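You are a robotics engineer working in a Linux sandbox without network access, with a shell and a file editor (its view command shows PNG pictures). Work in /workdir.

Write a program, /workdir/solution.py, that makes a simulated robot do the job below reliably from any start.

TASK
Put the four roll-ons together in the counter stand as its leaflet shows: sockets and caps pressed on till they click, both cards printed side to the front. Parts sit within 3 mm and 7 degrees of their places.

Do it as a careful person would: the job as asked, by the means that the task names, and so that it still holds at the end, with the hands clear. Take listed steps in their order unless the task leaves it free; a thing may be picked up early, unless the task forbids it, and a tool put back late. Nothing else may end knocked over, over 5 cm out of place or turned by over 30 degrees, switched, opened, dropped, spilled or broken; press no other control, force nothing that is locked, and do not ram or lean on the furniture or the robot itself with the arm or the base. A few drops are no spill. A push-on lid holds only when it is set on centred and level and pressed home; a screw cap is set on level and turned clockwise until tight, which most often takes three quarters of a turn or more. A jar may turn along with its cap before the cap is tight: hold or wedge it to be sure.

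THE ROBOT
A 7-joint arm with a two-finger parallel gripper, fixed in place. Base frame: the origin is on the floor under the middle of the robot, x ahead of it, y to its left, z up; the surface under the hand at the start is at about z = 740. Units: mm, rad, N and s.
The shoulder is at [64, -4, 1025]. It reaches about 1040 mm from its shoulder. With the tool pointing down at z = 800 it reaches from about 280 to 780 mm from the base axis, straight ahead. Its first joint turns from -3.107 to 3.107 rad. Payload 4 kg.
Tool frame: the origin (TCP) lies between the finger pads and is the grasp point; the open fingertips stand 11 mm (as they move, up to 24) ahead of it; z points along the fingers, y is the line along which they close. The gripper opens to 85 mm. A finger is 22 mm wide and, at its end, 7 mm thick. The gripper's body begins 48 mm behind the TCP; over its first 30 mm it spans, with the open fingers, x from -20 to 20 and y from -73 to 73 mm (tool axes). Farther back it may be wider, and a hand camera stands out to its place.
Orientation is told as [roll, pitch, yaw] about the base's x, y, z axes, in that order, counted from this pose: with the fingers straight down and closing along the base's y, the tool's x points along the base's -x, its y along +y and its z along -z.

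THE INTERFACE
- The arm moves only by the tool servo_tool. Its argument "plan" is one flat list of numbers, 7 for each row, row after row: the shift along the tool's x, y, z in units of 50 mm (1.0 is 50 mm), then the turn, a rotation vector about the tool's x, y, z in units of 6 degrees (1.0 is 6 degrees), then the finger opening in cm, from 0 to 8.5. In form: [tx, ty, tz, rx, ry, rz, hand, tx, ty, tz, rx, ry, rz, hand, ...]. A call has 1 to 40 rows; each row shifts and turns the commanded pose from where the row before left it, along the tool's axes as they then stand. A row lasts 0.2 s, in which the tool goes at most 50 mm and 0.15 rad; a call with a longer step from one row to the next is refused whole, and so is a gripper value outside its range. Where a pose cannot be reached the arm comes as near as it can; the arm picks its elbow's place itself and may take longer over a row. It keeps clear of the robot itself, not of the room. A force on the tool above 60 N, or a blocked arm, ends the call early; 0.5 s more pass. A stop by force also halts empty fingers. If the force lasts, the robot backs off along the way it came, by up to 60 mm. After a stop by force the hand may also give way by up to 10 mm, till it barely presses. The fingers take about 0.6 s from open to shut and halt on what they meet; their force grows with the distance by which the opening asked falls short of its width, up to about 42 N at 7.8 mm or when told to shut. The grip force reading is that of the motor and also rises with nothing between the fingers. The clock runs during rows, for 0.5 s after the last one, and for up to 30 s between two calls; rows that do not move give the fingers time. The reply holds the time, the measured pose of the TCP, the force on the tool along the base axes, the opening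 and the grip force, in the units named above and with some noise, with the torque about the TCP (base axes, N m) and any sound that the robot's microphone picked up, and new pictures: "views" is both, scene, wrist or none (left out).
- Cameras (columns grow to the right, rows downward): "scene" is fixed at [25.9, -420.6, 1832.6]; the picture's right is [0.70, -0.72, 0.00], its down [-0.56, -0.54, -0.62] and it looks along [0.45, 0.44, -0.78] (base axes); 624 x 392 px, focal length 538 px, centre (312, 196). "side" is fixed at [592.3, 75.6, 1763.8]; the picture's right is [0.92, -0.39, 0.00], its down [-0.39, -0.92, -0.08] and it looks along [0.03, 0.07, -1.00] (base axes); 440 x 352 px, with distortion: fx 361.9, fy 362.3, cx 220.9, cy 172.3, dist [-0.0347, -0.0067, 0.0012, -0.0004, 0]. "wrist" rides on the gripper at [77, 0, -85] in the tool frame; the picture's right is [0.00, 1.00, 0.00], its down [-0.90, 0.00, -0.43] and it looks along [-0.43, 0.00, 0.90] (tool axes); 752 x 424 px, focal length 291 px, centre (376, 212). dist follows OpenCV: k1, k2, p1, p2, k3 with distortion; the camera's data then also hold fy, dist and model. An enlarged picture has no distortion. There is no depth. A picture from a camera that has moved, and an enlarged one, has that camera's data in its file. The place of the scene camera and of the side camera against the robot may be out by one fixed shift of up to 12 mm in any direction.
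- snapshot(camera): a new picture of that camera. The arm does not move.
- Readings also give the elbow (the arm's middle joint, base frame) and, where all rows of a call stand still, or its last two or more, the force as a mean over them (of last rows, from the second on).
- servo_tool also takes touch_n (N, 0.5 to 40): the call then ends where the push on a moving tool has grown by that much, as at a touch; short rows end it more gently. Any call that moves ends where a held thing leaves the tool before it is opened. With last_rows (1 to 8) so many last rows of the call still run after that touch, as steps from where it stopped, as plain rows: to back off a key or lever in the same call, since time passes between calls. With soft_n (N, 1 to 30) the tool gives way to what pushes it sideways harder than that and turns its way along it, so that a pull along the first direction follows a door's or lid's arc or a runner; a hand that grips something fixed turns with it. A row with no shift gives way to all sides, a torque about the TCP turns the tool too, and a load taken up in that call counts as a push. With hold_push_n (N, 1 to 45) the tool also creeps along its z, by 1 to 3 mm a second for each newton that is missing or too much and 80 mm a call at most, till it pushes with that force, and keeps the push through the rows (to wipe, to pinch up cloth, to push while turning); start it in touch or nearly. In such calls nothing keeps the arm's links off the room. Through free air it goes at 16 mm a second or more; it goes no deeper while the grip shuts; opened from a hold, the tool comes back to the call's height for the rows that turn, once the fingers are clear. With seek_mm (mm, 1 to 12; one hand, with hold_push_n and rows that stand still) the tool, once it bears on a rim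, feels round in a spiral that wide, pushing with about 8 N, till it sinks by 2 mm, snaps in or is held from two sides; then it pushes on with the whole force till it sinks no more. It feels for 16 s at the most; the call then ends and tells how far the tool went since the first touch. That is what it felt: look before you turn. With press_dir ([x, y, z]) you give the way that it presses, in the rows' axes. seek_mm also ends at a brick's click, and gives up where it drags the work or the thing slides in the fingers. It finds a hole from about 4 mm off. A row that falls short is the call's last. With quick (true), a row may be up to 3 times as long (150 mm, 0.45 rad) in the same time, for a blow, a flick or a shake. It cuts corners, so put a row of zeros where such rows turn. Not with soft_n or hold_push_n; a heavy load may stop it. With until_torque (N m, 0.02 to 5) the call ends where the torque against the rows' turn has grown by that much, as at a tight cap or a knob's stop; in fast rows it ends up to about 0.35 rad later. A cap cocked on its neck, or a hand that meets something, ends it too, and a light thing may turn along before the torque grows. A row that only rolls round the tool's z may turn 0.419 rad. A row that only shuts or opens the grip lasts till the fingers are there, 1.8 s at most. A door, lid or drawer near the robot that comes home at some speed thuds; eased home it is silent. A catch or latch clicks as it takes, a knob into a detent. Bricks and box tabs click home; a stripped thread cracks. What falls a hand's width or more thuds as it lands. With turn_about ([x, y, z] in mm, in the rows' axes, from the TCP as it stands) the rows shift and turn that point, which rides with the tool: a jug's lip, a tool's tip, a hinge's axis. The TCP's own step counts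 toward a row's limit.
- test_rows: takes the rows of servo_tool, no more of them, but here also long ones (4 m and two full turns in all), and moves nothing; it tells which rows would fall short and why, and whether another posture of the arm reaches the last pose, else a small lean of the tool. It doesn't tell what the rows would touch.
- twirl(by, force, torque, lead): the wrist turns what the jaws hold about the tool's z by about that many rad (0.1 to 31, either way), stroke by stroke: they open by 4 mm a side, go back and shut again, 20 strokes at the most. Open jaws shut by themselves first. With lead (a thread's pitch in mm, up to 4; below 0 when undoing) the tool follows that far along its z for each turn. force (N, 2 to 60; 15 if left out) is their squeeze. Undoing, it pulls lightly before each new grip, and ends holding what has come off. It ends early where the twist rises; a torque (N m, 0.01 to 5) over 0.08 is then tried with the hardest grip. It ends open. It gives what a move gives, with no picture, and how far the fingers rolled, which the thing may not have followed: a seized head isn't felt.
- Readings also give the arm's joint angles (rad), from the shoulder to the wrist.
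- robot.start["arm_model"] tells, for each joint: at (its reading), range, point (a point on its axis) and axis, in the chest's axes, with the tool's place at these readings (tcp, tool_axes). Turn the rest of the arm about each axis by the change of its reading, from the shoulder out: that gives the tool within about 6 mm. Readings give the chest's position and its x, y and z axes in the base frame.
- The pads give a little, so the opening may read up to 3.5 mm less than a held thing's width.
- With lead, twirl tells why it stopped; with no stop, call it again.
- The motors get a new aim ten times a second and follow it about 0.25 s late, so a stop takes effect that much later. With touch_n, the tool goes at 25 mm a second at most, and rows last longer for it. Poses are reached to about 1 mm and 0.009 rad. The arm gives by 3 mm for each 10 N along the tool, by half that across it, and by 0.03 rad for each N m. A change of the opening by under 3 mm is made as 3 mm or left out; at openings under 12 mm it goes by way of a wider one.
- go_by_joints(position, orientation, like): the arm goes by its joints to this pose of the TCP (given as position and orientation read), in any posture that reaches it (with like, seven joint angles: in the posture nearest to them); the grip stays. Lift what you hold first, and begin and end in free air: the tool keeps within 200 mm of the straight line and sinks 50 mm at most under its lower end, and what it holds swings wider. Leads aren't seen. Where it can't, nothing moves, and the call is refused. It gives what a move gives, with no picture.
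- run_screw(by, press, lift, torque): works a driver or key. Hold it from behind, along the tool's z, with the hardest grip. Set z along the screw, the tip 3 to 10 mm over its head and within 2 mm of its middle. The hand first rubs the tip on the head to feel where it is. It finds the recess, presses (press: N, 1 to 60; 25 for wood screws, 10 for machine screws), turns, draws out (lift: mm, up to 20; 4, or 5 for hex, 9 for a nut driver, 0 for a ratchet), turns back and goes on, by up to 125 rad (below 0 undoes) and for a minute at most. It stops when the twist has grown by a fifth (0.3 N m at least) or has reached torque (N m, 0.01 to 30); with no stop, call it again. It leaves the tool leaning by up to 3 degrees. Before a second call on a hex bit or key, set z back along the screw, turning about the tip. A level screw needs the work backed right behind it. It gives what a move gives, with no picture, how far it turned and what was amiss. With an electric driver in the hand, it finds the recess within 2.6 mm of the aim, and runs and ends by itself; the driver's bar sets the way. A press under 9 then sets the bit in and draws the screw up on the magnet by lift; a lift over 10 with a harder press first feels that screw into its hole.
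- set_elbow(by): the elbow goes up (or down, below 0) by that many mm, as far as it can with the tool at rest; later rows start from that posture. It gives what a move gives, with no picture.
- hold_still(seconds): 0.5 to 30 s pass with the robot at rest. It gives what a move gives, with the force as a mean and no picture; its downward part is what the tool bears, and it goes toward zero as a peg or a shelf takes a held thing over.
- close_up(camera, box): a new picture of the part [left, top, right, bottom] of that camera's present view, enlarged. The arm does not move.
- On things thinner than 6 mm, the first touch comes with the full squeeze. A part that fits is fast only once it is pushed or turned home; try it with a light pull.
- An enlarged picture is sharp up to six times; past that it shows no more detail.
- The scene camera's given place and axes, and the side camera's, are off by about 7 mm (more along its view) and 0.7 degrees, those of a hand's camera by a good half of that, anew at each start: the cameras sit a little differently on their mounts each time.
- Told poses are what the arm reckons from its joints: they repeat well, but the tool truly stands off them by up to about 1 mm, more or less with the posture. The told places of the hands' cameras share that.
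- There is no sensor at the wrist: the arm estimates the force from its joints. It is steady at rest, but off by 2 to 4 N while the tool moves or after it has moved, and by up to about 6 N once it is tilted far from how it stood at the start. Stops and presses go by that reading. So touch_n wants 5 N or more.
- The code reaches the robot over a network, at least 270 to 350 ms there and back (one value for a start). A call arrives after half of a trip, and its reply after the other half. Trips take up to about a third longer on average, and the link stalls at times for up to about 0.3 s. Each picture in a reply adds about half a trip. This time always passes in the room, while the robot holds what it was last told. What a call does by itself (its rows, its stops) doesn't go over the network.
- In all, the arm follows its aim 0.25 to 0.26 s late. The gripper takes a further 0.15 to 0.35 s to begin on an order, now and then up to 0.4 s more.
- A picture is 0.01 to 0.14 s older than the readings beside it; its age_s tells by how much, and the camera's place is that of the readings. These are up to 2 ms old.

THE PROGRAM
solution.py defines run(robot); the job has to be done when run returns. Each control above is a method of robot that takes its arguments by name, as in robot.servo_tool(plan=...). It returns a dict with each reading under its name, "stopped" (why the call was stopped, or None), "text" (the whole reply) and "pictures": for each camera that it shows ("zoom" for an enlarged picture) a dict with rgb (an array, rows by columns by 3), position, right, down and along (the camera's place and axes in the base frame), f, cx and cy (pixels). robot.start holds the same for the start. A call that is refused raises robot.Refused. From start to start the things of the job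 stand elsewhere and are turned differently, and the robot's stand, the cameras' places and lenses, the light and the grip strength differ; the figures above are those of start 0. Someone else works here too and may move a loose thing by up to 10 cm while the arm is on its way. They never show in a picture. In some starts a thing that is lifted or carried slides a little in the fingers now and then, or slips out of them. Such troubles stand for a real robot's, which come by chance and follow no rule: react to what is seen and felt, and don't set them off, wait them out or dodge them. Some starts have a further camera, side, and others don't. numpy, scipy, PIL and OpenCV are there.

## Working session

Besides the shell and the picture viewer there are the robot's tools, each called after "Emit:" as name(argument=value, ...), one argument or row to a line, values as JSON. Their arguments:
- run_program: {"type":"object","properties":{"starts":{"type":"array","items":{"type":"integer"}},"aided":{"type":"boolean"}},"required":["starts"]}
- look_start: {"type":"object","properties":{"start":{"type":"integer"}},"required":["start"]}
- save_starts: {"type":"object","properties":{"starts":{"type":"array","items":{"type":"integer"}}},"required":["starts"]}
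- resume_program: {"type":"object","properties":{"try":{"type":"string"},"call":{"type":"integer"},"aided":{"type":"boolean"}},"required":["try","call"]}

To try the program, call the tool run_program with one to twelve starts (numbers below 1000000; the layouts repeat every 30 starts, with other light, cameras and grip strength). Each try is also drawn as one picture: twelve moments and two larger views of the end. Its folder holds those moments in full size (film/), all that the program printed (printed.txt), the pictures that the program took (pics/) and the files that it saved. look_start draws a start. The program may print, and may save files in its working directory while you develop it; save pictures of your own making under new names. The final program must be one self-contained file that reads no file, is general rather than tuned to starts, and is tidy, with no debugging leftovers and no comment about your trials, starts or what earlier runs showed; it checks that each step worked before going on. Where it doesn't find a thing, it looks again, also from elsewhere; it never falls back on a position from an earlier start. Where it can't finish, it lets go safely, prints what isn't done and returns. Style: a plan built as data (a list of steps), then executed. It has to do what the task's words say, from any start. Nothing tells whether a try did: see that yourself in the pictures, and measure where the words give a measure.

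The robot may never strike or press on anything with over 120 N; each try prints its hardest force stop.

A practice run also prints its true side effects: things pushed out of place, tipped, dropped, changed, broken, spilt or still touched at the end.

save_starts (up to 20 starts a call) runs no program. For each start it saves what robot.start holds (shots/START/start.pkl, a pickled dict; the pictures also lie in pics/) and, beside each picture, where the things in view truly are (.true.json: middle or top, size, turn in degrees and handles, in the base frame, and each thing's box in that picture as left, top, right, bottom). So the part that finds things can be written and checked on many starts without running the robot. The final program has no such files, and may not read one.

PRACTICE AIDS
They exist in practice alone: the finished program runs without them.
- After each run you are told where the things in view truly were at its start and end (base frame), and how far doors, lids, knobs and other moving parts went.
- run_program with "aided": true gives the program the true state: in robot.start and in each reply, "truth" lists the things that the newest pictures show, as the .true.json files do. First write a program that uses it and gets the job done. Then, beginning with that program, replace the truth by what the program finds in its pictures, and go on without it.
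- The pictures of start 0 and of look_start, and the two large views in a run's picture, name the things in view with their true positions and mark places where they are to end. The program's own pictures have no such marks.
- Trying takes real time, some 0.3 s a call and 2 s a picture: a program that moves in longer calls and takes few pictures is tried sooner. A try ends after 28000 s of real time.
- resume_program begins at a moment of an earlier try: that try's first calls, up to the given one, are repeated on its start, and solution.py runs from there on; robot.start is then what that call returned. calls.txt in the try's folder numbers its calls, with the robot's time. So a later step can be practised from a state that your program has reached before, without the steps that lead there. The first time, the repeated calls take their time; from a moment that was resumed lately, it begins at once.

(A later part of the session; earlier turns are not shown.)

Emit:
run_program(
  starts=[21,23,24,7],
)

```text
start 21: the program ran to its end; ended at 2020 s after 947 calls; force stops 0; side effects: none; picture: runs/027_start21/film.png
truly, at the start (base frame, mm): wooden counter stand middle [611.0, 171.0, 756.0], turned 89.0 degrees; green well plate middle [481.0, 180.0, 748.0], turned -88.0 degrees; green header card middle [609.0, 528.0, 810.0], turned -4.0 degrees; yellow ticket middle [475.0, 534.0, 768.0], turned -4.0 degrees; brown roll-on bottle middle [386.0, 256.0, 772.0], turned -25.0 degrees; white roller ball middle [540.0, 146.0, 752.0], turned 79.0 degrees; brown roll-on bottle middle [638.0, 455.0, 772.0], turned -56.0 degrees; white roller ball middle [752.0, 57.0, 752.0], turned -169.0 degrees; brown roll-on bottle middle [776.0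, 496.0, 772.0], turned 31.0 degrees; white roller ball middle [698.0, -113.0, 752.0], turned 85.0 degrees; brown roll-on bottle middle [710.0, 110.0, 772.0], turned -75.0 degrees; white roller ball middle [825.0, -85.0, 752.0], turned -5.0 degrees; white ball socket middle [412.0, 328.0, 750.0], turned -85.0 degrees; orange cap middle [357.0, 8.0, 760.0], turned -93.0 degrees; white ball socket middle [508.0, 367.0, 750.0], turned -67.0 degrees; orange cap middle [579.0, -128.0, 760.0], turned 163.0 degrees
truly, at the end (base frame, mm): wooden counter stand middle [611.0, 171.0, 756.0], turned 89.0 degrees; green well plate middle [612.0, 172.0, 764.0], turned -91.0 degrees; green header card middle [566.0, 167.0, 826.0], turned 89.0 degrees; yellow ticket middle [657.0, 171.0, 776.0], turned 89.0 degrees; brown roll-on bottle middle [611.0, 146.0, 788.0], turned -9.0 degrees; white roller ball middle [611.0, 146.0, 831.0], turned 121.0 degrees; brown roll-on bottle middle [610.0, 91.0, 788.0], turned -28.0 degrees; white roller ball middle [613.0, 253.0, 831.0], turned -138.0 degrees; brown roll-on bottle middle [613.0, 253.0, 788.0], turned -105.0 degrees; white roller ball middle [613.0, 199.0, 831.0], turned 84.0 degrees; brown roll-on bottle middle [613.0, 199.0, 788.0], turned -152.0 degrees; white roller ball middle [610.0, 91.0, 831.0], turned -23.0 degrees; white ball socket middle [610.0, 91.0, 822.0], turned -69.0 degrees; orange cap middle [613.0, 253.0, 828.0], turned -144.0 degrees; white ball socket middle [611.0, 146.0, 822.0], turned -68.0 degrees; orange cap middle [610.0, 91.0, 828.0], turned 162.0 degrees
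bottle 2: injected slip
socket 2: injected slip
socket 3: the socket does not go in
socket 4: no such part can be reached
ball 4: injected slip
cap 2: injected slip
header card: the header card does not go in
All steps are done.

start 23: the program ran to its end; ended at 861 s after 379 calls; force stops 0; side effects: none; picture: runs/027_start23/film.png
truly, at the start (base frame, mm): wooden counter stand middle [606.0, 67.0, 756.0], turned -86.0 degrees; green well plate middle [370.0, 48.0, 748.0], turned -93.0 degrees; green header card middle [657.0, 419.0, 810.0], turned 8.0 degrees; yellow ticket middle [524.0, 399.0, 768.0], turned 8.0 degrees; brown roll-on bottle middle [431.0, 257.0, 772.0], turned -70.0 degrees; white roller ball middle [504.0, 84.0, 752.0], turned 67.0 degrees; brown roll-on bottle middle [731.0, 329.0, 772.0], turned 172.0 degrees; white roller ball middle [850.0, -244.0, 752.0], turned 112.0 degrees; brown roll-on bottle middle [345.0, 268.0, 772.0], turned -30.0 degrees; white roller ball middle [736.0, 210.0, 752.0], turned -2.0 degrees; brown roll-on bottle middle [821.0, 420.0, 772.0], turned 178.0 degrees; white roller ball middle [713.0, 19.0, 752.0], turned -23.0 degrees; white ball socket middle [571.0, 327.0, 750.0], turned -18.0 degrees; orange cap middle [485.0, -220.0, 760.0], turned 53.0 degrees; white ball socket middle [450.0, 187.0, 750.0], turned -94.0 degrees; orange cap middle [556.0, -199.0, 760.0], turned -165.0 degrees
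truly, at the end (base frame, mm): wooden counter stand middle [606.0, 67.0, 756.0], turned -86.0 degrees; green well plate middle [607.0, 66.0, 764.0], turned -86.0 degrees; green header card middle [657.0, 419.0, 810.0], turned 8.0 degrees; yellow ticket middle [524.0, 399.0, 768.0], turned 8.0 degrees; brown roll-on bottle middle [609.0, 39.0, 788.0], turned -66.0 degrees; white roller ball middle [504.0, 84.0, 752.0], turned 67.0 degrees; brown roll-on bottle middle [612.0, -15.0, 788.0], turned 176.0 degrees; white roller ball middle [850.0, -244.0, 752.0], turned 112.0 degrees; brown roll-on bottle middle [606.0, 94.0, 788.0], turned -27.0 degrees; white roller ball middle [736.0, 210.0, 752.0], turned -2.0 degrees; brown roll-on bottle middle [821.0, 420.0, 772.0], turned 178.0 degrees; white roller ball middle [713.0, 19.0, 752.0], turned -23.0 degrees; white ball socket middle [571.0, 327.0, 750.0], turned -18.0 degrees; orange cap middle [485.0, -220.0, 760.0], turned 53.0 degrees; white ball socket middle [450.0, 187.0, 750.0], turned -94.0 degrees; orange cap middle [556.0, -199.0, 760.0], turned -165.0 degrees
plate: injected slip
bottle 4: the bottle is not where it was
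bottle 4: the bottle is not where it was
bottle 4: the bottle is not where it was
bottle 4: the bottle is not where it was
bottle 4: the bottle is not where it was
bottle 4: the bottle is not where it was
Not done: bottle 4, socket 2, socket 3, socket 1, socket 4, ball 2, ball 3, ball 1, ball 4, cap 2, cap 3, cap 1, cap 4, header card, ticket

start 24: the program ran to its end; ended at 955 s after 426 calls; force stops 0; side effects: none; picture: runs/027_start24/film.png
truly, at the start (base frame, mm): wooden counter stand middle [606.0, 75.0, 756.0], turned -94.0 degrees; green well plate middle [391.0, 73.0, 748.0], turned 119.0 degrees; green header card middle [608.0, 443.0, 810.0], turned 7.0 degrees; yellow ticket middle [475.0, 424.0, 768.0], turned 7.0 degrees; brown roll-on bottle middle [520.0, 354.0, 772.0], turned -180.0 degrees; white roller ball middle [371.0, -236.0, 752.0], turned 89.0 degrees; brown roll-on bottle middle [621.0, 320.0, 772.0], turned -161.0 degrees; white roller ball middle [518.0, -92.0, 752.0], turned -101.0 degrees; brown roll-on bottle middle [781.0, 401.0, 772.0], turned 155.0 degrees; white roller ball middle [709.0, 28.0, 752.0], turned 40.0 degrees; brown roll-on bottle middle [711.0, 331.0, 772.0], turned -13.0 degrees; white roller ball middle [858.0, -218.0, 752.0], turned -66.0 degrees; white ball socket middle [463.0, 286.0, 750.0], turned -127.0 degrees; orange cap middle [462.0, -197.0, 760.0], turned -27.0 degrees; white ball socket middle [556.0, 293.0, 750.0], turned 140.0 degrees; orange cap middle [563.0, -211.0, 760.0], turned -85.0 degrees
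truly, at the end (base frame, mm): wooden counter stand middle [606.0, 75.0, 756.0], turned -94.0 degrees; green well plate middle [606.0, 75.0, 764.0], turned 86.0 degrees; green header card middle [608.0, 443.0, 810.0], turned 7.0 degrees; yellow ticket middle [475.0, 424.0, 768.0], turned 7.0 degrees; brown roll-on bottle middle [608.0, 102.0, 788.0], turned -179.0 degrees; white roller ball middle [371.0, -236.0, 752.0], turned 89.0 degrees; brown roll-on bottle middle [604.0, 48.0, 788.0], turned -165.0 degrees; white roller ball middle [518.0, -92.0, 752.0], turned -101.0 degrees; brown roll-on bottle middle [781.0, 401.0, 772.0], turned 155.0 degrees; white roller ball middle [709.0, 28.0, 752.0], turned 40.0 degrees; brown roll-on bottle middle [599.0, -7.0, 788.0], turned -17.0 degrees; white roller ball middle [858.0, -218.0, 752.0], turned -66.0 degrees; white ball socket middle [463.0, 286.0, 750.0], turned -127.0 degrees; orange cap middle [462.0, -197.0, 760.0], turned -27.0 degrees; white ball socket middle [556.0, 293.0, 750.0], turned 140.0 degrees; orange cap middle [563.0, -211.0, 760.0], turned -85.0 degrees
plate: injected slip
bottle 3: injected slip
bottle 4: the bottle is not where it was
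bottle 4: the bottle is not where it was
bottle 4: the bottle is not where it was
bottle 4: the bottle is not where it was
bottle 4: the bottle is not where it was
bottle 4: the bottle is not where it was
Not done: bottle 4, socket 2, socket 3, socket 1, socket 4, ball 2, ball 3, ball 1, ball 4, cap 2, cap 3, cap 1, cap 4, header card, ticket

start 7: the program ran to its end; ended at 1693 s after 727 calls; force stops 0; side effects: none; picture: runs/027_start7/film.png
truly, at the start (base frame, mm): wooden counter stand middle [600.0, 45.0, 756.0], turned -92.0 degrees; green well plate middle [495.0, 70.0, 748.0], turned -90.0 degrees; green header card middle [743.0, 432.0, 810.0], turned -7.0 degrees; yellow ticket middle [609.0, 446.0, 768.0], turned -7.0 degrees; brown roll-on bottle middle [366.0, 242.0, 772.0], turned 108.0 degrees; white roller ball middle [365.0, 45.0, 752.0], turned -56.0 degrees; brown roll-on bottle middle [362.0, 112.0, 772.0], turned -86.0 degrees; white roller ball middle [705.0, 28.0, 752.0], turned -111.0 degrees; brown roll-on bottle middle [934.0, 275.0, 772.0], turned 76.0 degrees; white roller ball middle [583.0, -209.0, 752.0], turned 75.0 degrees; brown roll-on bottle middle [703.0, 102.0, 772.0], turned 67.0 degrees; white roller ball middle [815.0, -296.0, 752.0], turned 174.0 degrees; white ball socket middle [471.0, 234.0, 750.0], turned -114.0 degrees; orange cap middle [416.0, -102.0, 760.0], turned -108.0 degrees; white ball socket middle [590.0, 263.0, 750.0], turned -76.0 degrees; orange cap middle [503.0, -226.0, 760.0], turned -77.0 degrees
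truly, at the end (base frame, mm): wooden counter stand middle [600.0, 45.0, 756.0], turned -92.0 degrees; green well plate middle [600.0, 45.0, 764.0], turned -92.0 degrees; green header card middle [743.0, 432.0, 810.0], turned -7.0 degrees; yellow ticket middle [609.0, 446.0, 768.0], turned -7.0 degrees; brown roll-on bottle middle [602.0, 71.0, 788.0], turned 110.0 degrees; white roller ball middle [365.0, 45.0, 752.0], turned -56.0 degrees; brown roll-on bottle middle [599.0, 17.0, 788.0], turned -87.0 degrees; white roller ball middle [705.0, 28.0, 752.0], turned -111.0 degrees; brown roll-on bottle middle [602.0, 127.0, 788.0], turned 44.0 degrees; white roller ball middle [583.0, -209.0, 752.0], turned 75.0 degrees; brown roll-on bottle middle [598.0, -37.0, 788.0], turned 95.0 degrees; white roller ball middle [815.0, -296.0, 752.0], turned 174.0 degrees; white ball socket middle [602.0, 71.0, 822.0], turned -115.0 degrees; orange cap middle [416.0, -102.0, 760.0], turned -108.0 degrees; white ball socket middle [601.0, 127.0, 827.0], turned -64.0 degrees; orange cap middle [503.0, -226.0, 760.0], turned -77.0 degrees
plate: injected slip
bottle 3: injected slip
socket 2: injected slip
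socket 4: no such part can be reached
socket 4: no such part can be reached
socket 4: no such part can be reached
socket 4: no such part can be reached
socket 4: no such part can be reached
socket 4: no such part can be reached
Not done: socket 4, ball 2, ball 3, ball 1, ball 4, cap 2, cap 3, cap 1, cap 4, header card, ticket
```

```bash
cd /workdir; ls dev dev/src; wc -l dev/src/*; ls runs | tail -12
```

```text
dev:
ba.py
c1.py
c2.py
cal0.pk
cal31.pk
cal32.pk
cal33.pk
cal34.pk
cal35.pk
cal36.pk
cal37.pk
cal38.pk
cal39.pk
core.py
dbg.py
e1.py
e2.py
e3.py
e4.py
e5.py
e6.py
e7.py
e8.py
e9.py
ed.py
jl.py
joint.py
k005.npy
lint.py
m1.pk
m1.py
m2.py
mk.sh
prep.py
show.py
slip.py
src
src_017
t0.py
t1.py
t10.py
t11.py
t12.py
t13.py
t14.py
t15.py
t16.py
t17.py
t18.py
t19.py
t2.py
t20.py
t21.py
t22.py
t23.py
t24.py
t25.py
t26.py
t27.py
t28.py
t3.py
t4.py
t5.py
t6.py
t7.py
t8.py
t9.py
tomo.py
util.py
x1.py
x2.py
x3.py
xl.py
xlib.py

dev/src:
10_geometry.py
20_shapes.py
30_vision.py
40_calibrate.py
50_detect.py
60_arm.py
65_plan.py
70_job.py
  200 dev/src/10_geometry.py
  186 dev/src/20_shapes.py
  211 dev/src/30_vision.py
   23 dev/src/40_calibrate.py
  323 dev/src/50_detect.py
  141 dev/src/60_arm.py
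  111 dev/src/65_plan.py
  457 dev/src/70_job.py
 1652 total
023_start19
023_start20
024_start6
025_start6
026_start16
026_start17
026_start19
026_start20
027_start21
027_start23
027_start24
027_start7
```

```bash
cd /workdir/dev; cat src/70_job.py
```

```text
# ---------------------------------------------------------------- doing the job

HOME = tool_frame((550, 40, 1060), -np.pi, (0.36, 0))
ATTEMPTS = 6
PRESSING = 22  # the opening at which both fingertips bear on a socket's rim


class Trouble(Exception):
    """Something did not go as planned."""


class Job:
    def __init__(self, robot):
        self.arm, self.bench = Arm(robot), Bench()
        self.held = self.grip = self.in_hand = None
        self.astray = {}

    # -------- getting about

    def travel(self, goal):
        """Takes the hand, with what it holds, to the goal by the safest short route."""
        arm, points = self.arm, hand_points(round(self.grip.width if self.held else self.arm.opening))
        if self.held:
            points = np.vstack([points, apply(self.in_hand, self.held.shape.surface)])
        best = (np.inf,)
        for effort, route in sorted(routes(arm.aim, goal), key=lambda r: r[0]):
            if effort < best[0]:
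                poses = between(arm.aim, route, 30, arm.roll)
                cost = effort + self.bench.risk(poses, points).sum() + 50 * sum(not reachable(p, 0.5) for p in poses)
                best = (cost, route) if cost < best[0] else best
        note('travel', round(best[0], 1), len(best[1]), goal[:3, 3], np.degrees(attitude(goal)[3:]))
        if not arm.move(*best[1], step=22 if self.held else 45, **({'touch_n': 15} if best[0] > 40 else {})):
            raise Trouble(f'the hand did not get where it was sent ({arm.stopped})')
        arm.raise_elbow()

    def go_home(self):
        arm = self.arm
        arm.raise_elbow()
        arm.move(raised(arm.aim, max(0, 1000 - arm.aim[2, 3])), HOME)
        arm.open_to(85)
        arm.raise_elbow()
        arm.unwind()

    # -------- looking

    def look(self):
        view = self.arm.view()
        self.bench.carve(view)
        return view

    def glance(self, target, radius):
        return [self.arm.view(target, radius)]

    def look_round(self, target, radius):
        """Enlarged pictures of a spot from up to three sides."""
        bench, views = self.bench, []
        spots = [(unit(eye - target), bench.openness(target, eye), pose) for eye, pose in vantages(target)
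                 if bench.risk([pose], hand_points(85))[0] < 3]
        if not spots:
            raise Trouble('no room to look at a part')
        self.arm.open_to(85)
        for _ in range(min(3, len(spots))):
            taken = [unit(view.pose[:3, 3] - target) for view in views]
            self.travel(max(spots, key=lambda s: s[1] * min([0.6] + [length(s[0] - way) for way in taken]))[2])
            views.append(self.arm.view(target, radius))
        return views

    def survey(self, attempt):
        """Pictures of the whole table; each attempt takes them from other places."""
        arm, bench = self.arm, self.bench
        self.go_home()
        views = [arm.view()]
        arm.camera.table_colour = table_colour(views[0].rgb) if not bench.built else arm.camera.table_colour
        bench.carve(views[0])
        shift = 45 * np.sin(2.0 * attempt)
        for x, z, lean, way in ((490, 1050, 0.15, 1), (660, 1050, 0.44, -1), (760, 1010, 0.65, 1)):
            right, left = max(100 - bench.edges[2], -300), bench.edges[0] - 100 - abs(shift) / 2
            for y in (np.linspace(right, left, 4) + shift * np.array([1, 1, 1, 0]))[::way]:
                poses = [tool_frame((x - back, y, z - 15 * (attempt % 3)), -np.pi, (lean, 0)) for back in range(0, 200, 25)]
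                for pose in [pose for pose in poses if reachable(pose)][:1]:
                    if not arm.move(pose) and arm.stopped:
                        raise Trouble(f'the hand was stopped as it looked round ({arm.stopped})')
                    arm.raise_elbow()
                    views.append(self.look())
        return views

    def prepare(self, attempt):
        """Finds the stand, calibrates the camera on it and finds the parts."""
        arm, bench = self.arm, self.bench
        bench.built.clear()
        views = self.survey(attempt)
        places = candidates(STAND, views, bench.level)
        if not places or places[0][0] < 0.7:
            raise Trouble('no stand in sight')
        stand = bench.built['stand'] = Thing(STAND, places[0][1])
        close = []
        for offset, spin, lean in (((0, 0, 160), -0.5, 0), ((-20, 0, 160), -1, 0.4), ((0, 0, 160), -1.5, 0)):
            self.travel(tool_frame(stand.pose[:3, 3] + offset, spin * np.pi, (lean, 0)))
            close += [arm.view(), arm.view(stand.middle, 110)]
        found = calibrate(arm.camera, stand.pose, close[::2] + close[1::2] + views)
        if found.share < 0.75:
            raise Trouble('the stand does not look as expected')
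        stand.pose, bench.level = found.pose, found.pose[2, 3]
        bench.take_stock(list(HANDLING), views + close[::2])

    def inspect_card(self, card):
        """Measures a card in its rack and tells its printed side."""
        views, blockers = self.look_round(card.middle, card.size + 25), self.bench.blockers(card)
        found = fit(Racked(card.shape), card.pose, views, (6, 6, 3, 0.05, 0.01, 0.05), (8, 5, 3, 1.5, 0.8), blockers)
        note('card', round(found.share, 2), found.seen, (inverse(card.pose) @ found.pose)[:3, 3], found.pose[:3, 3], np.degrees(turn_of(found.pose)))
        side = print_side(Thing(card.shape, found.pose), views, blockers)
        if found.share < 0.55 or side == 0:
            raise Trouble(f'the {card.shape.name} is not where it was')
        card.pose = found.pose @ frame(turn=np.pi * Z * (side < 0))
        self.look()

    def check_stand(self):
        """Follows the stand, and all that is built on it, to where the hand's camera sees it."""
        bench, stand = self.bench, self.bench.built['stand']
        blockers = bench.blockers(stand) + Thing(self.held.shape, self.arm.pose @ self.in_hand).solids
        found = fit(STAND, stand.pose, [self.arm.view()], (2, 2, 0, 0, 0, 0.01), (4, 2, 1, 0.6), blockers)
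        note('stand', round(found.share, 2), found.seen, (inverse(stand.pose) @ found.pose)[:2, 3])
        if found.share < 0.35:
            raise Trouble('the stand is not where it was')
        bench.move_stand(found.pose)

    # -------- taking a part

    def choose(self, things, grips, placings):
        """The part, the grip on it and the part's goal that leave the hand most room.

        placings(grip) lists the poses in which the tool could let go, with their costs.
        """
        known, best = {}, (1000,)
        for grip, thing in itertools.product(sorted(grips, key=lambda g: g.cost), things):
            poses = [grip.on(thing), above(grip.on(thing), grip.rise)] if grip.cost < best[0] else []
            if poses and all(map(reachable, poses)):
                cost = grip.cost + self.bench.risk(poses, hand_points(grip.opening), [thing, *self.bench.stacked(thing.pose)]).max()
                kind = tuple(np.round(grip.pose[2] if thing.shape.turned else grip.pose, 3).flat)
                if cost < best[0] and kind not in known:
                    known[kind] = placings(grip)
                for risk, goal in known[kind] if cost < best[0] else []:
                    total = cost + risk + 0.3 * abs(attitude(goal)[3] - attitude(poses[0])[3])
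                    if total < best[0]:
                        best = (total, thing, grip, goal @ inverse(grip.pose))
        if len(best) == 1:
            raise Trouble('no such part can be reached')
        note('choose', round(best[0], 1), best[1].pose[:3, 3], np.degrees(attitude(best[2].on(best[1]))[3:]), best[2].width, round(np.degrees(best[2].tip)))
        return best[1:]

    def holding(self):
        return self.held is not None and abs(self.arm.width - self.grip.width) < min(4, self.grip.width / 2)

    def check_grip(self):
        """Measures how the held part sits in the fingers."""
        arm, shape = self.arm, self.held.shape
        if not self.holding():
            raise Trouble(f'the {shape.name} is not in the fingers')
        view = arm.view(Thing(shape, arm.pose @ self.in_hand).middle, self.held.size + 10)
        found = fit(shape, view.tool @ inverse(self.grip.pose), [view], (3, 1, 3, 0.01, 0.06, 0.01),
                    (8, 5, 3, 1.5, 0.8, 0.5), about=view.tool @ frame(15 * Z))
        note('grip', round(found.share, 2), found.seen, (inverse(view.tool) @ found.pose @ self.grip.pose)[:3, 3], np.degrees(turn_of(inverse(view.tool) @ found.pose @ self.grip.pose)))
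        if found.share > 0.45:
            self.in_hand = inverse(view.tool) @ found.pose

    def lost(self, thing, why):
        """Gives up what is known of a part's place; returns the trouble to raise."""
        self.astray[thing.shape] = thing.middle
        self.bench.loose = [t for t in self.bench.loose if t is not thing]
        return Trouble(f'the {thing.shape.name} {why}')

    def locate(self, thing, views):
        """Measures a loose part where it is thought to be."""
        shape = thing.shape
        spread = (0.5 if shape.flat else 6, 6, 4 * (shape is BALL), 0.05 * shape.flat, 0,
                  0.05 * (not shape.turned or not thing.upright))
        blockers = self.bench.blockers(thing, *self.bench.stacked(thing.pose))
        starts = [thing.pose @ frame(x * X) for x in ((0, -54, 54) if shape is PLATE else (0,))]
        found = best_of(fit(Racked(shape) if shape.flat else shape, start, views, spread, blockers=blockers,
                            about=frame(start[:3, 3], heading(start) * Z)) for start in starts)
        note('found', round(found.share, 2), found.seen, (inverse(thing.pose) @ found.pose)[:3, 3])
        return found

    def take(self, thing, grip):
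        """Looks at the part from just above, or else from round about; then grips it and lifts it."""
        arm, bench, shape = self.arm, self.bench, thing.shape
        arm.open_to(grip.opening)
        self.travel(above(grip.on(thing), grip.rise))
        found = self.locate(thing, [self.look(), arm.view(thing.middle, thing.size + 10)])
        if found.seen < 60:
            found = self.locate(thing, self.look_round(thing.middle, thing.size + 25))
            arm.open_to(grip.opening)
            self.travel(above(grip.on(thing), grip.rise))
        if found.share < 0.5 or length((found.pose - thing.pose)[:3, 3]) > 15:
            raise self.lost(thing, 'is not where it was')
        thing.pose = found.pose
        goal = grip.on(thing)
        arm.move(above(goal, grip.rise - 7), goal, step=5, touch_n=8)
        if length((arm.pose - goal)[:3, 3]) > 2.5:
            arm.move(above(goal, grip.rise))
            raise self.lost(thing, 'has something in the way of the fingers')
        for opening in range(grip.opening - 12, 8, -8) if grip.tip else ():
            arm.open_to(opening)
        arm.open_to(0)
        bench.loose.remove(thing)
        self.held, self.grip = thing, grip._replace(pose=grip.pose @ inverse(goal) @ arm.pose)
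        self.in_hand = inverse(self.grip.pose)
        if not arm.move(above(goal, grip.rise), step=10):
            raise Trouble(f'the {shape.name} did not come up ({arm.stopped})')
        self.check_grip()

    def tool_for(self, pose):
        """Where the tool is when the held part has this pose."""
        return pose @ inverse(self.in_hand)

    def release(self, way):
        arm = self.arm
        arm.open_to(self.grip.width + (20 if self.held.shape is PLATE else 10))
        self.held = None
        arm.move(shifted(arm.aim, self.grip.rise * way), step=10)

    # -------- setting a part in

    def seat_of(self, step, turn=0):
        return self.bench.built[step.on].pose @ frame(step.at, turn * Z)

    def entry(self, step, turn, gap):
        """The part's pose on its way in, gap mm from home."""
        how = HANDLING[step.shape]
        return self.seat_of(step, turn) @ frame(how.depth * Z / 2, how.lean * X) @ frame((gap - how.depth / 2) * Z)

    def gap(self, step):
        return (inverse(self.entry(step, 0, 0)) @ self.arm.pose @ self.in_hand)[2, 3]

    def seatings(self, step, leaving, grip):
        """The tool's poses at which a part so held can be set in, with their risks once the leaving parts are gone."""
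        poses = [self.entry(step, turn, 0) @ grip.pose for turn in turns(step.shape)
                 if all(reachable(self.entry(step, turn, gap) @ grip.pose) for gap in (0, HANDLING[step.shape].depth + 20))]
        under = self.bench.stacked(self.seat_of(step)) + leaving
        return list(zip(self.bench.risk(poses, hand_points(round(grip.width + 10)), under), poses)) if poses else []

    def insert(self, step, turn):
        """Lowers the held part into its seat, trying a little aside where it meets an edge."""
        arm, how = self.arm, HANDLING[step.shape]
        self.travel(self.tool_for(self.entry(step, turn, how.depth + 20)))
        self.check_stand()
        asides = (np.outer([3, -3, 6, -6, 9, -9], X) if step.shape.flat
                  else 1.6 * direction(np.radians([0, 180, 90, 270, 45, 225, 135, 315])))
        for aside in [0 * X, 0 * X, *asides]:
            self.check_grip()
            start, end = (self.tool_for(self.entry(step, turn, gap) @ frame(aside)) for gap in (how.depth + 5, -4))
            arm.move(start, step=10)
            arm.move(end, step=3, touch_n=6)
            note('gap', round(self.gap(step), 1), (inverse(self.entry(step, turn, 0)) @ arm.pose @ self.in_hand)[:2, 3])
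            if self.gap(step) < how.slack and self.holding():
                return
            arm.move(start, step=10)
        raise Trouble(f'the {step.shape.name} does not go in')

    def press(self, step):
        """Presses a seated part home with the fingertips. If it does not click, it counts as loose again."""
        arm, bench, thing = self.arm, self.bench, self.bench.built[step.name]
        top = apply(thing.pose, (thing.shape.height + fingertip(PRESSING)) * Z)
        poses = [pose for pose in (tool_frame(top, spin) for spin in turns(thing.shape)) if reachable(pose)]
        if poses:
            costs = bench.risk(poses, hand_points(PRESSING), bench.stacked(thing.pose))
            pose = poses[np.argmin(costs + [abs(attitude(p)[3] - attitude(arm.aim)[3]) for p in poses])]
            arm.open_to(PRESSING)
            self.travel(raised(pose, 10))
            arm.move(raised(pose, -4), step=3, touch_n=6)
            note('top', (arm.pose - pose)[:3, 3])
            arm.press(HANDLING[thing.shape].press)
        if not arm.clicked():
            bench.loose.append(bench.built.pop(step.name))
            raise Trouble(f'the {thing.shape.name} does not click')

    def check_seated(self, step, turn=0):
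        """Measures the part in its seat and enters it as built. A ball is measured by its socket."""
        bench, shape, seat = self.bench, step.shape, self.seat_of(step, turn)
        thing = bench.built[step.name] = Thing(shape, seat)
        model, place = (SOCKET, bench.built[step.on].pose) if shape is BALL else (shape, seat)
        starts = [place @ frame(turn=a * X) for a in ((0, 5 / shape.height, -5 / shape.height) if shape.flat else (0,))]
        spread = (1.5, 0.5 if shape.flat else 1.5, 1.5, 0.1 * shape.flat, 0, 0.01 * (not shape.turned))
        blockers = [s for t in bench.things(thing) if t.distance(thing.middle) > 4 for s in t.solids]
        near = length(self.arm.pose[:3, 3] - thing.middle) < 150
        with suppress(Trouble):
            for look in (self.glance, self.look_round) if near else (self.look_round,):
                views = look(thing.middle, thing.size + 10)
                found = best_of(fit(model, start, views, spread, (3, 1.5, 0.8, 0.5 if near and len(views) == 1 else 1), blockers) for start in starts)
                off = (inverse(place) @ found.pose)[:3, 3]
                note('seated', round(found.share, 2), found.seen, off, np.degrees(turn_of(inverse(place) @ found.pose)))
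                if length(off) < 3.5 and (holds_ball(found.pose, views) if shape is BALL else found.share > 0.5):
                    thing.pose = found.pose if shape.flat else seat @ frame(off * [1, 1, 0])
                    return
                if self.arm.clicked():
                    return
        del bench.built[step.name]
        raise self.lost(thing, 'is not in its seat')

    def fence(self, step, y, z, opening):
        """The tool's pose with the fingertips on both sides of a card, y and z from its top's place."""
        lean = frame(turn=1.35 * HANDLING[step.shape].lean * X) @ frame(turn=self.grip.pose[:3, :3])
        return self.seat_of(step) @ frame((0, y, step.shape.height + z)) @ lean @ frame(-fingertip(opening) * Z)

    def stand_up(self, step):
        """Guides a card upright between loose fingers, so that it stands free in its slot."""
        arm, shape = self.arm, step.shape
        middle = 3.2 * HANDLING[shape].lean
        for attempt in range(12):
            top = -middle
            if not self.held:
                top = apply(inverse(self.seat_of(step)) @ self.bench.built[step.name].pose, shape.height * Z)[1]
                note('top', round(top, 1))
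                if abs(top) < 2.2:
                    return
                arm.open_to(16)
                self.travel(self.fence(step, top, 20, 16))
                arm.move(self.fence(step, top, 8, 16), self.fence(step, top, -4, 16), step=4, touch_n=6)
                arm.open_to(0)
            arm.open_to(6)
            self.held = None
            y = middle - np.sign(top) * (0.7, 0.7, 1.2, 0.2)[attempt % 4]
            arm.move(self.fence(step, y, -4, 6), step=1, rest=5)
            arm.move(self.fence(step, y, 3, 6), step=1, rest=0)
            arm.move(self.fence(step, y, 20, 6), step=10, rest=4)
            self.check_seated(step)
        raise Trouble(f'the {shape.name} leans in its slot')

    def fetch(self, step):
        """Takes a part for the step, first of all one that lies on the stand; returns its turn in the seat."""
        bench, shape = self.bench, step.shape
        things = [t for t in bench.loose if t.shape is shape]
        for card in things if shape.flat else ():
            self.inspect_card(card)
        in_the_way = [t for t in things if bench.on_stand(t)]
        things = in_the_way or [t for t in things if t.upright] or things
        for _ in range(4):
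            if things and not any(t.upright for t in things):
                things = self.turn_over(things[0])
        things = [t for t in things if t.upright]
        thing, grip, goal = self.choose(things, mounting_grips(shape), partial(self.seatings, step, in_the_way))
        self.take(thing, grip)
        return heading(inverse(self.entry(step, 0, 0)) @ goal)

    def mount(self, step, attempt):
        """Does one step of the plan."""
        if attempt:
            self.recover(step, attempt)
        else:
            self.arm.heard.clear()
        if step.name not in self.bench.built:
            turn = 0 if self.held else self.fetch(step)
            self.insert(step, turn)
            if not step.shape.flat:
                self.release(Z)
                self.check_seated(step, turn)
        if HANDLING[step.shape].press and not self.arm.clicked():
            self.press(step)
        if step.shape.flat:
            self.stand_up(step)

    # -------- getting over troubles

    def set_down(self, pose):
        """Lowers the held part until it stands on what is under it, and lets go."""
        self.travel(self.tool_for(raised(pose, 30)))
        self.check_grip()
        self.arm.move(self.tool_for(raised(pose, 8)), self.tool_for(raised(pose, -6)), step=4, touch_n=6)
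        self.release(Z)

    def restings(self, thing, spots, grip):
        """The tool's poses at which a part so held can be put down: upright, or else lying handily."""
        shape, poses, costs = thing.shape, [], []
        tilts = [(a, (a / 0.17) ** 2) for a in degrees(20, 10)] + [(a, 40) for a in np.radians([-90, -80, 80, 90])]
        for spot, spin, (tilt, cost) in itertools.product(spots, degrees(180, 30)[1:], tilts):
            pose = frame(turn=spin * Z) @ frame(turn=tilt * grip.pose[:3, 1])
            foot = apply(pose, shape.height / 2 * Z) * [1, 1, 0] + apply(pose, shape.surface)[:, 2].min() * Z
            tool = shifted(pose, spot - foot) @ grip.pose
            if tool[2, 2] < -0.45 and reachable(tool) and reachable(raised(tool, grip.rise)):
                poses.append(tool)
                costs.append(cost + 10 * abs(pose[:3, 2] @ direction(bearing(spot))))
        return list(zip(costs + self.bench.risk(poses, hand_points(grip.opening), [thing]), poses)) if poses else []

    def look_for(self, shape, point):
        """The part of this shape near a point, as a list that is empty if there is none."""
        return self.bench.examine(shape, point, self.look_round(point, 65 if shape.turned else 150))

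    def turn_over(self, thing):
        """Stands a fallen part up, or at least lays it so that it can be, and looks for it there."""
        _, grip, goal = self.choose([thing], turning_grips(thing), partial(self.restings, thing, self.bench.free_spots(thing)))
        self.take(thing, grip)
        thing.pose, self.astray[thing.shape] = goal, goal[:3, 3]
        self.set_down(goal)
        return self.look_for(thing.shape, thing.middle)

    def free_hand(self):
        """Gets the hand clear, and puts back what it holds unless that is a card."""
        arm = self.arm
        if self.held:
            arm.open_to(0)
            if not self.holding():
                self.astray[self.held.shape], self.held = arm.pose[:3, 3], None
        arm.move(above(arm.aim, 45), step=10)
        if self.held and not self.held.shape.flat:
            self.astray[self.held.shape] = self.held.middle
            self.set_down(self.held.pose)
        self.travel(HOME)

    def recover(self, step, attempt):
        """Finds out anew where everything is, and whether a part that got away is in its seat after all."""
        bench, shape = self.bench, step.shape
        self.free_hand()
        views = [self.arm.view()] if self.held else self.survey(attempt)
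        bench.follow_stand(views)
        if self.held:
            return
        bench.take_stock([HEADER, TICKET], views)
        near = self.astray.get(shape, bench.middle)
        if bench.lacks(shape) and length((near - self.seat_of(step)[:3, 3])[:2]) < 60:
            with suppress(Trouble):
                self.check_seated(step)
        for point in bench.strays(shape, views, near) if bench.lacks(shape) and not shape.flat else ():
            if bench.lacks(shape):
                with suppress(Trouble):
                    self.look_for(shape, point)

    def withdraw(self, attempt):
        """Puts down whatever is still held, at last on what is right under it, and takes the hand away."""
        if self.held and attempt > 1:
            self.arm.move(raised(self.arm.aim, self.bench.level - self.arm.aim[2, 3]), step=5, touch_n=6)
            self.release(Z)
        self.free_hand()
        if self.held:
            self.set_down(frame(self.bench.free_spots()[0], heading(self.held.pose) * Z))
            self.travel(HOME)


def persist(robot, name, action):
    """Runs action(attempt) until it gets through; tells whether it did."""
    for attempt in range(ATTEMPTS):
        note('====', name, attempt)
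        try:
            action(attempt)
            return True
        except (Trouble, robot.Refused) as trouble:
            note('TROUBLE', trouble)
            print(f'{name}: {trouble}')
    return False


def run(robot):
    job, plan = Job(robot), make_plan()
    if persist(robot, 'looking round', job.prepare):
        while plan and persist(robot, plan[0].name, partial(job.mount, plan[0])):
            plan.pop(0)
    persist(robot, 'withdrawing', job.withdraw)
    print('Not done: ' + ', '.join(step.name for step in plan) if plan else 'All steps are done.')
```

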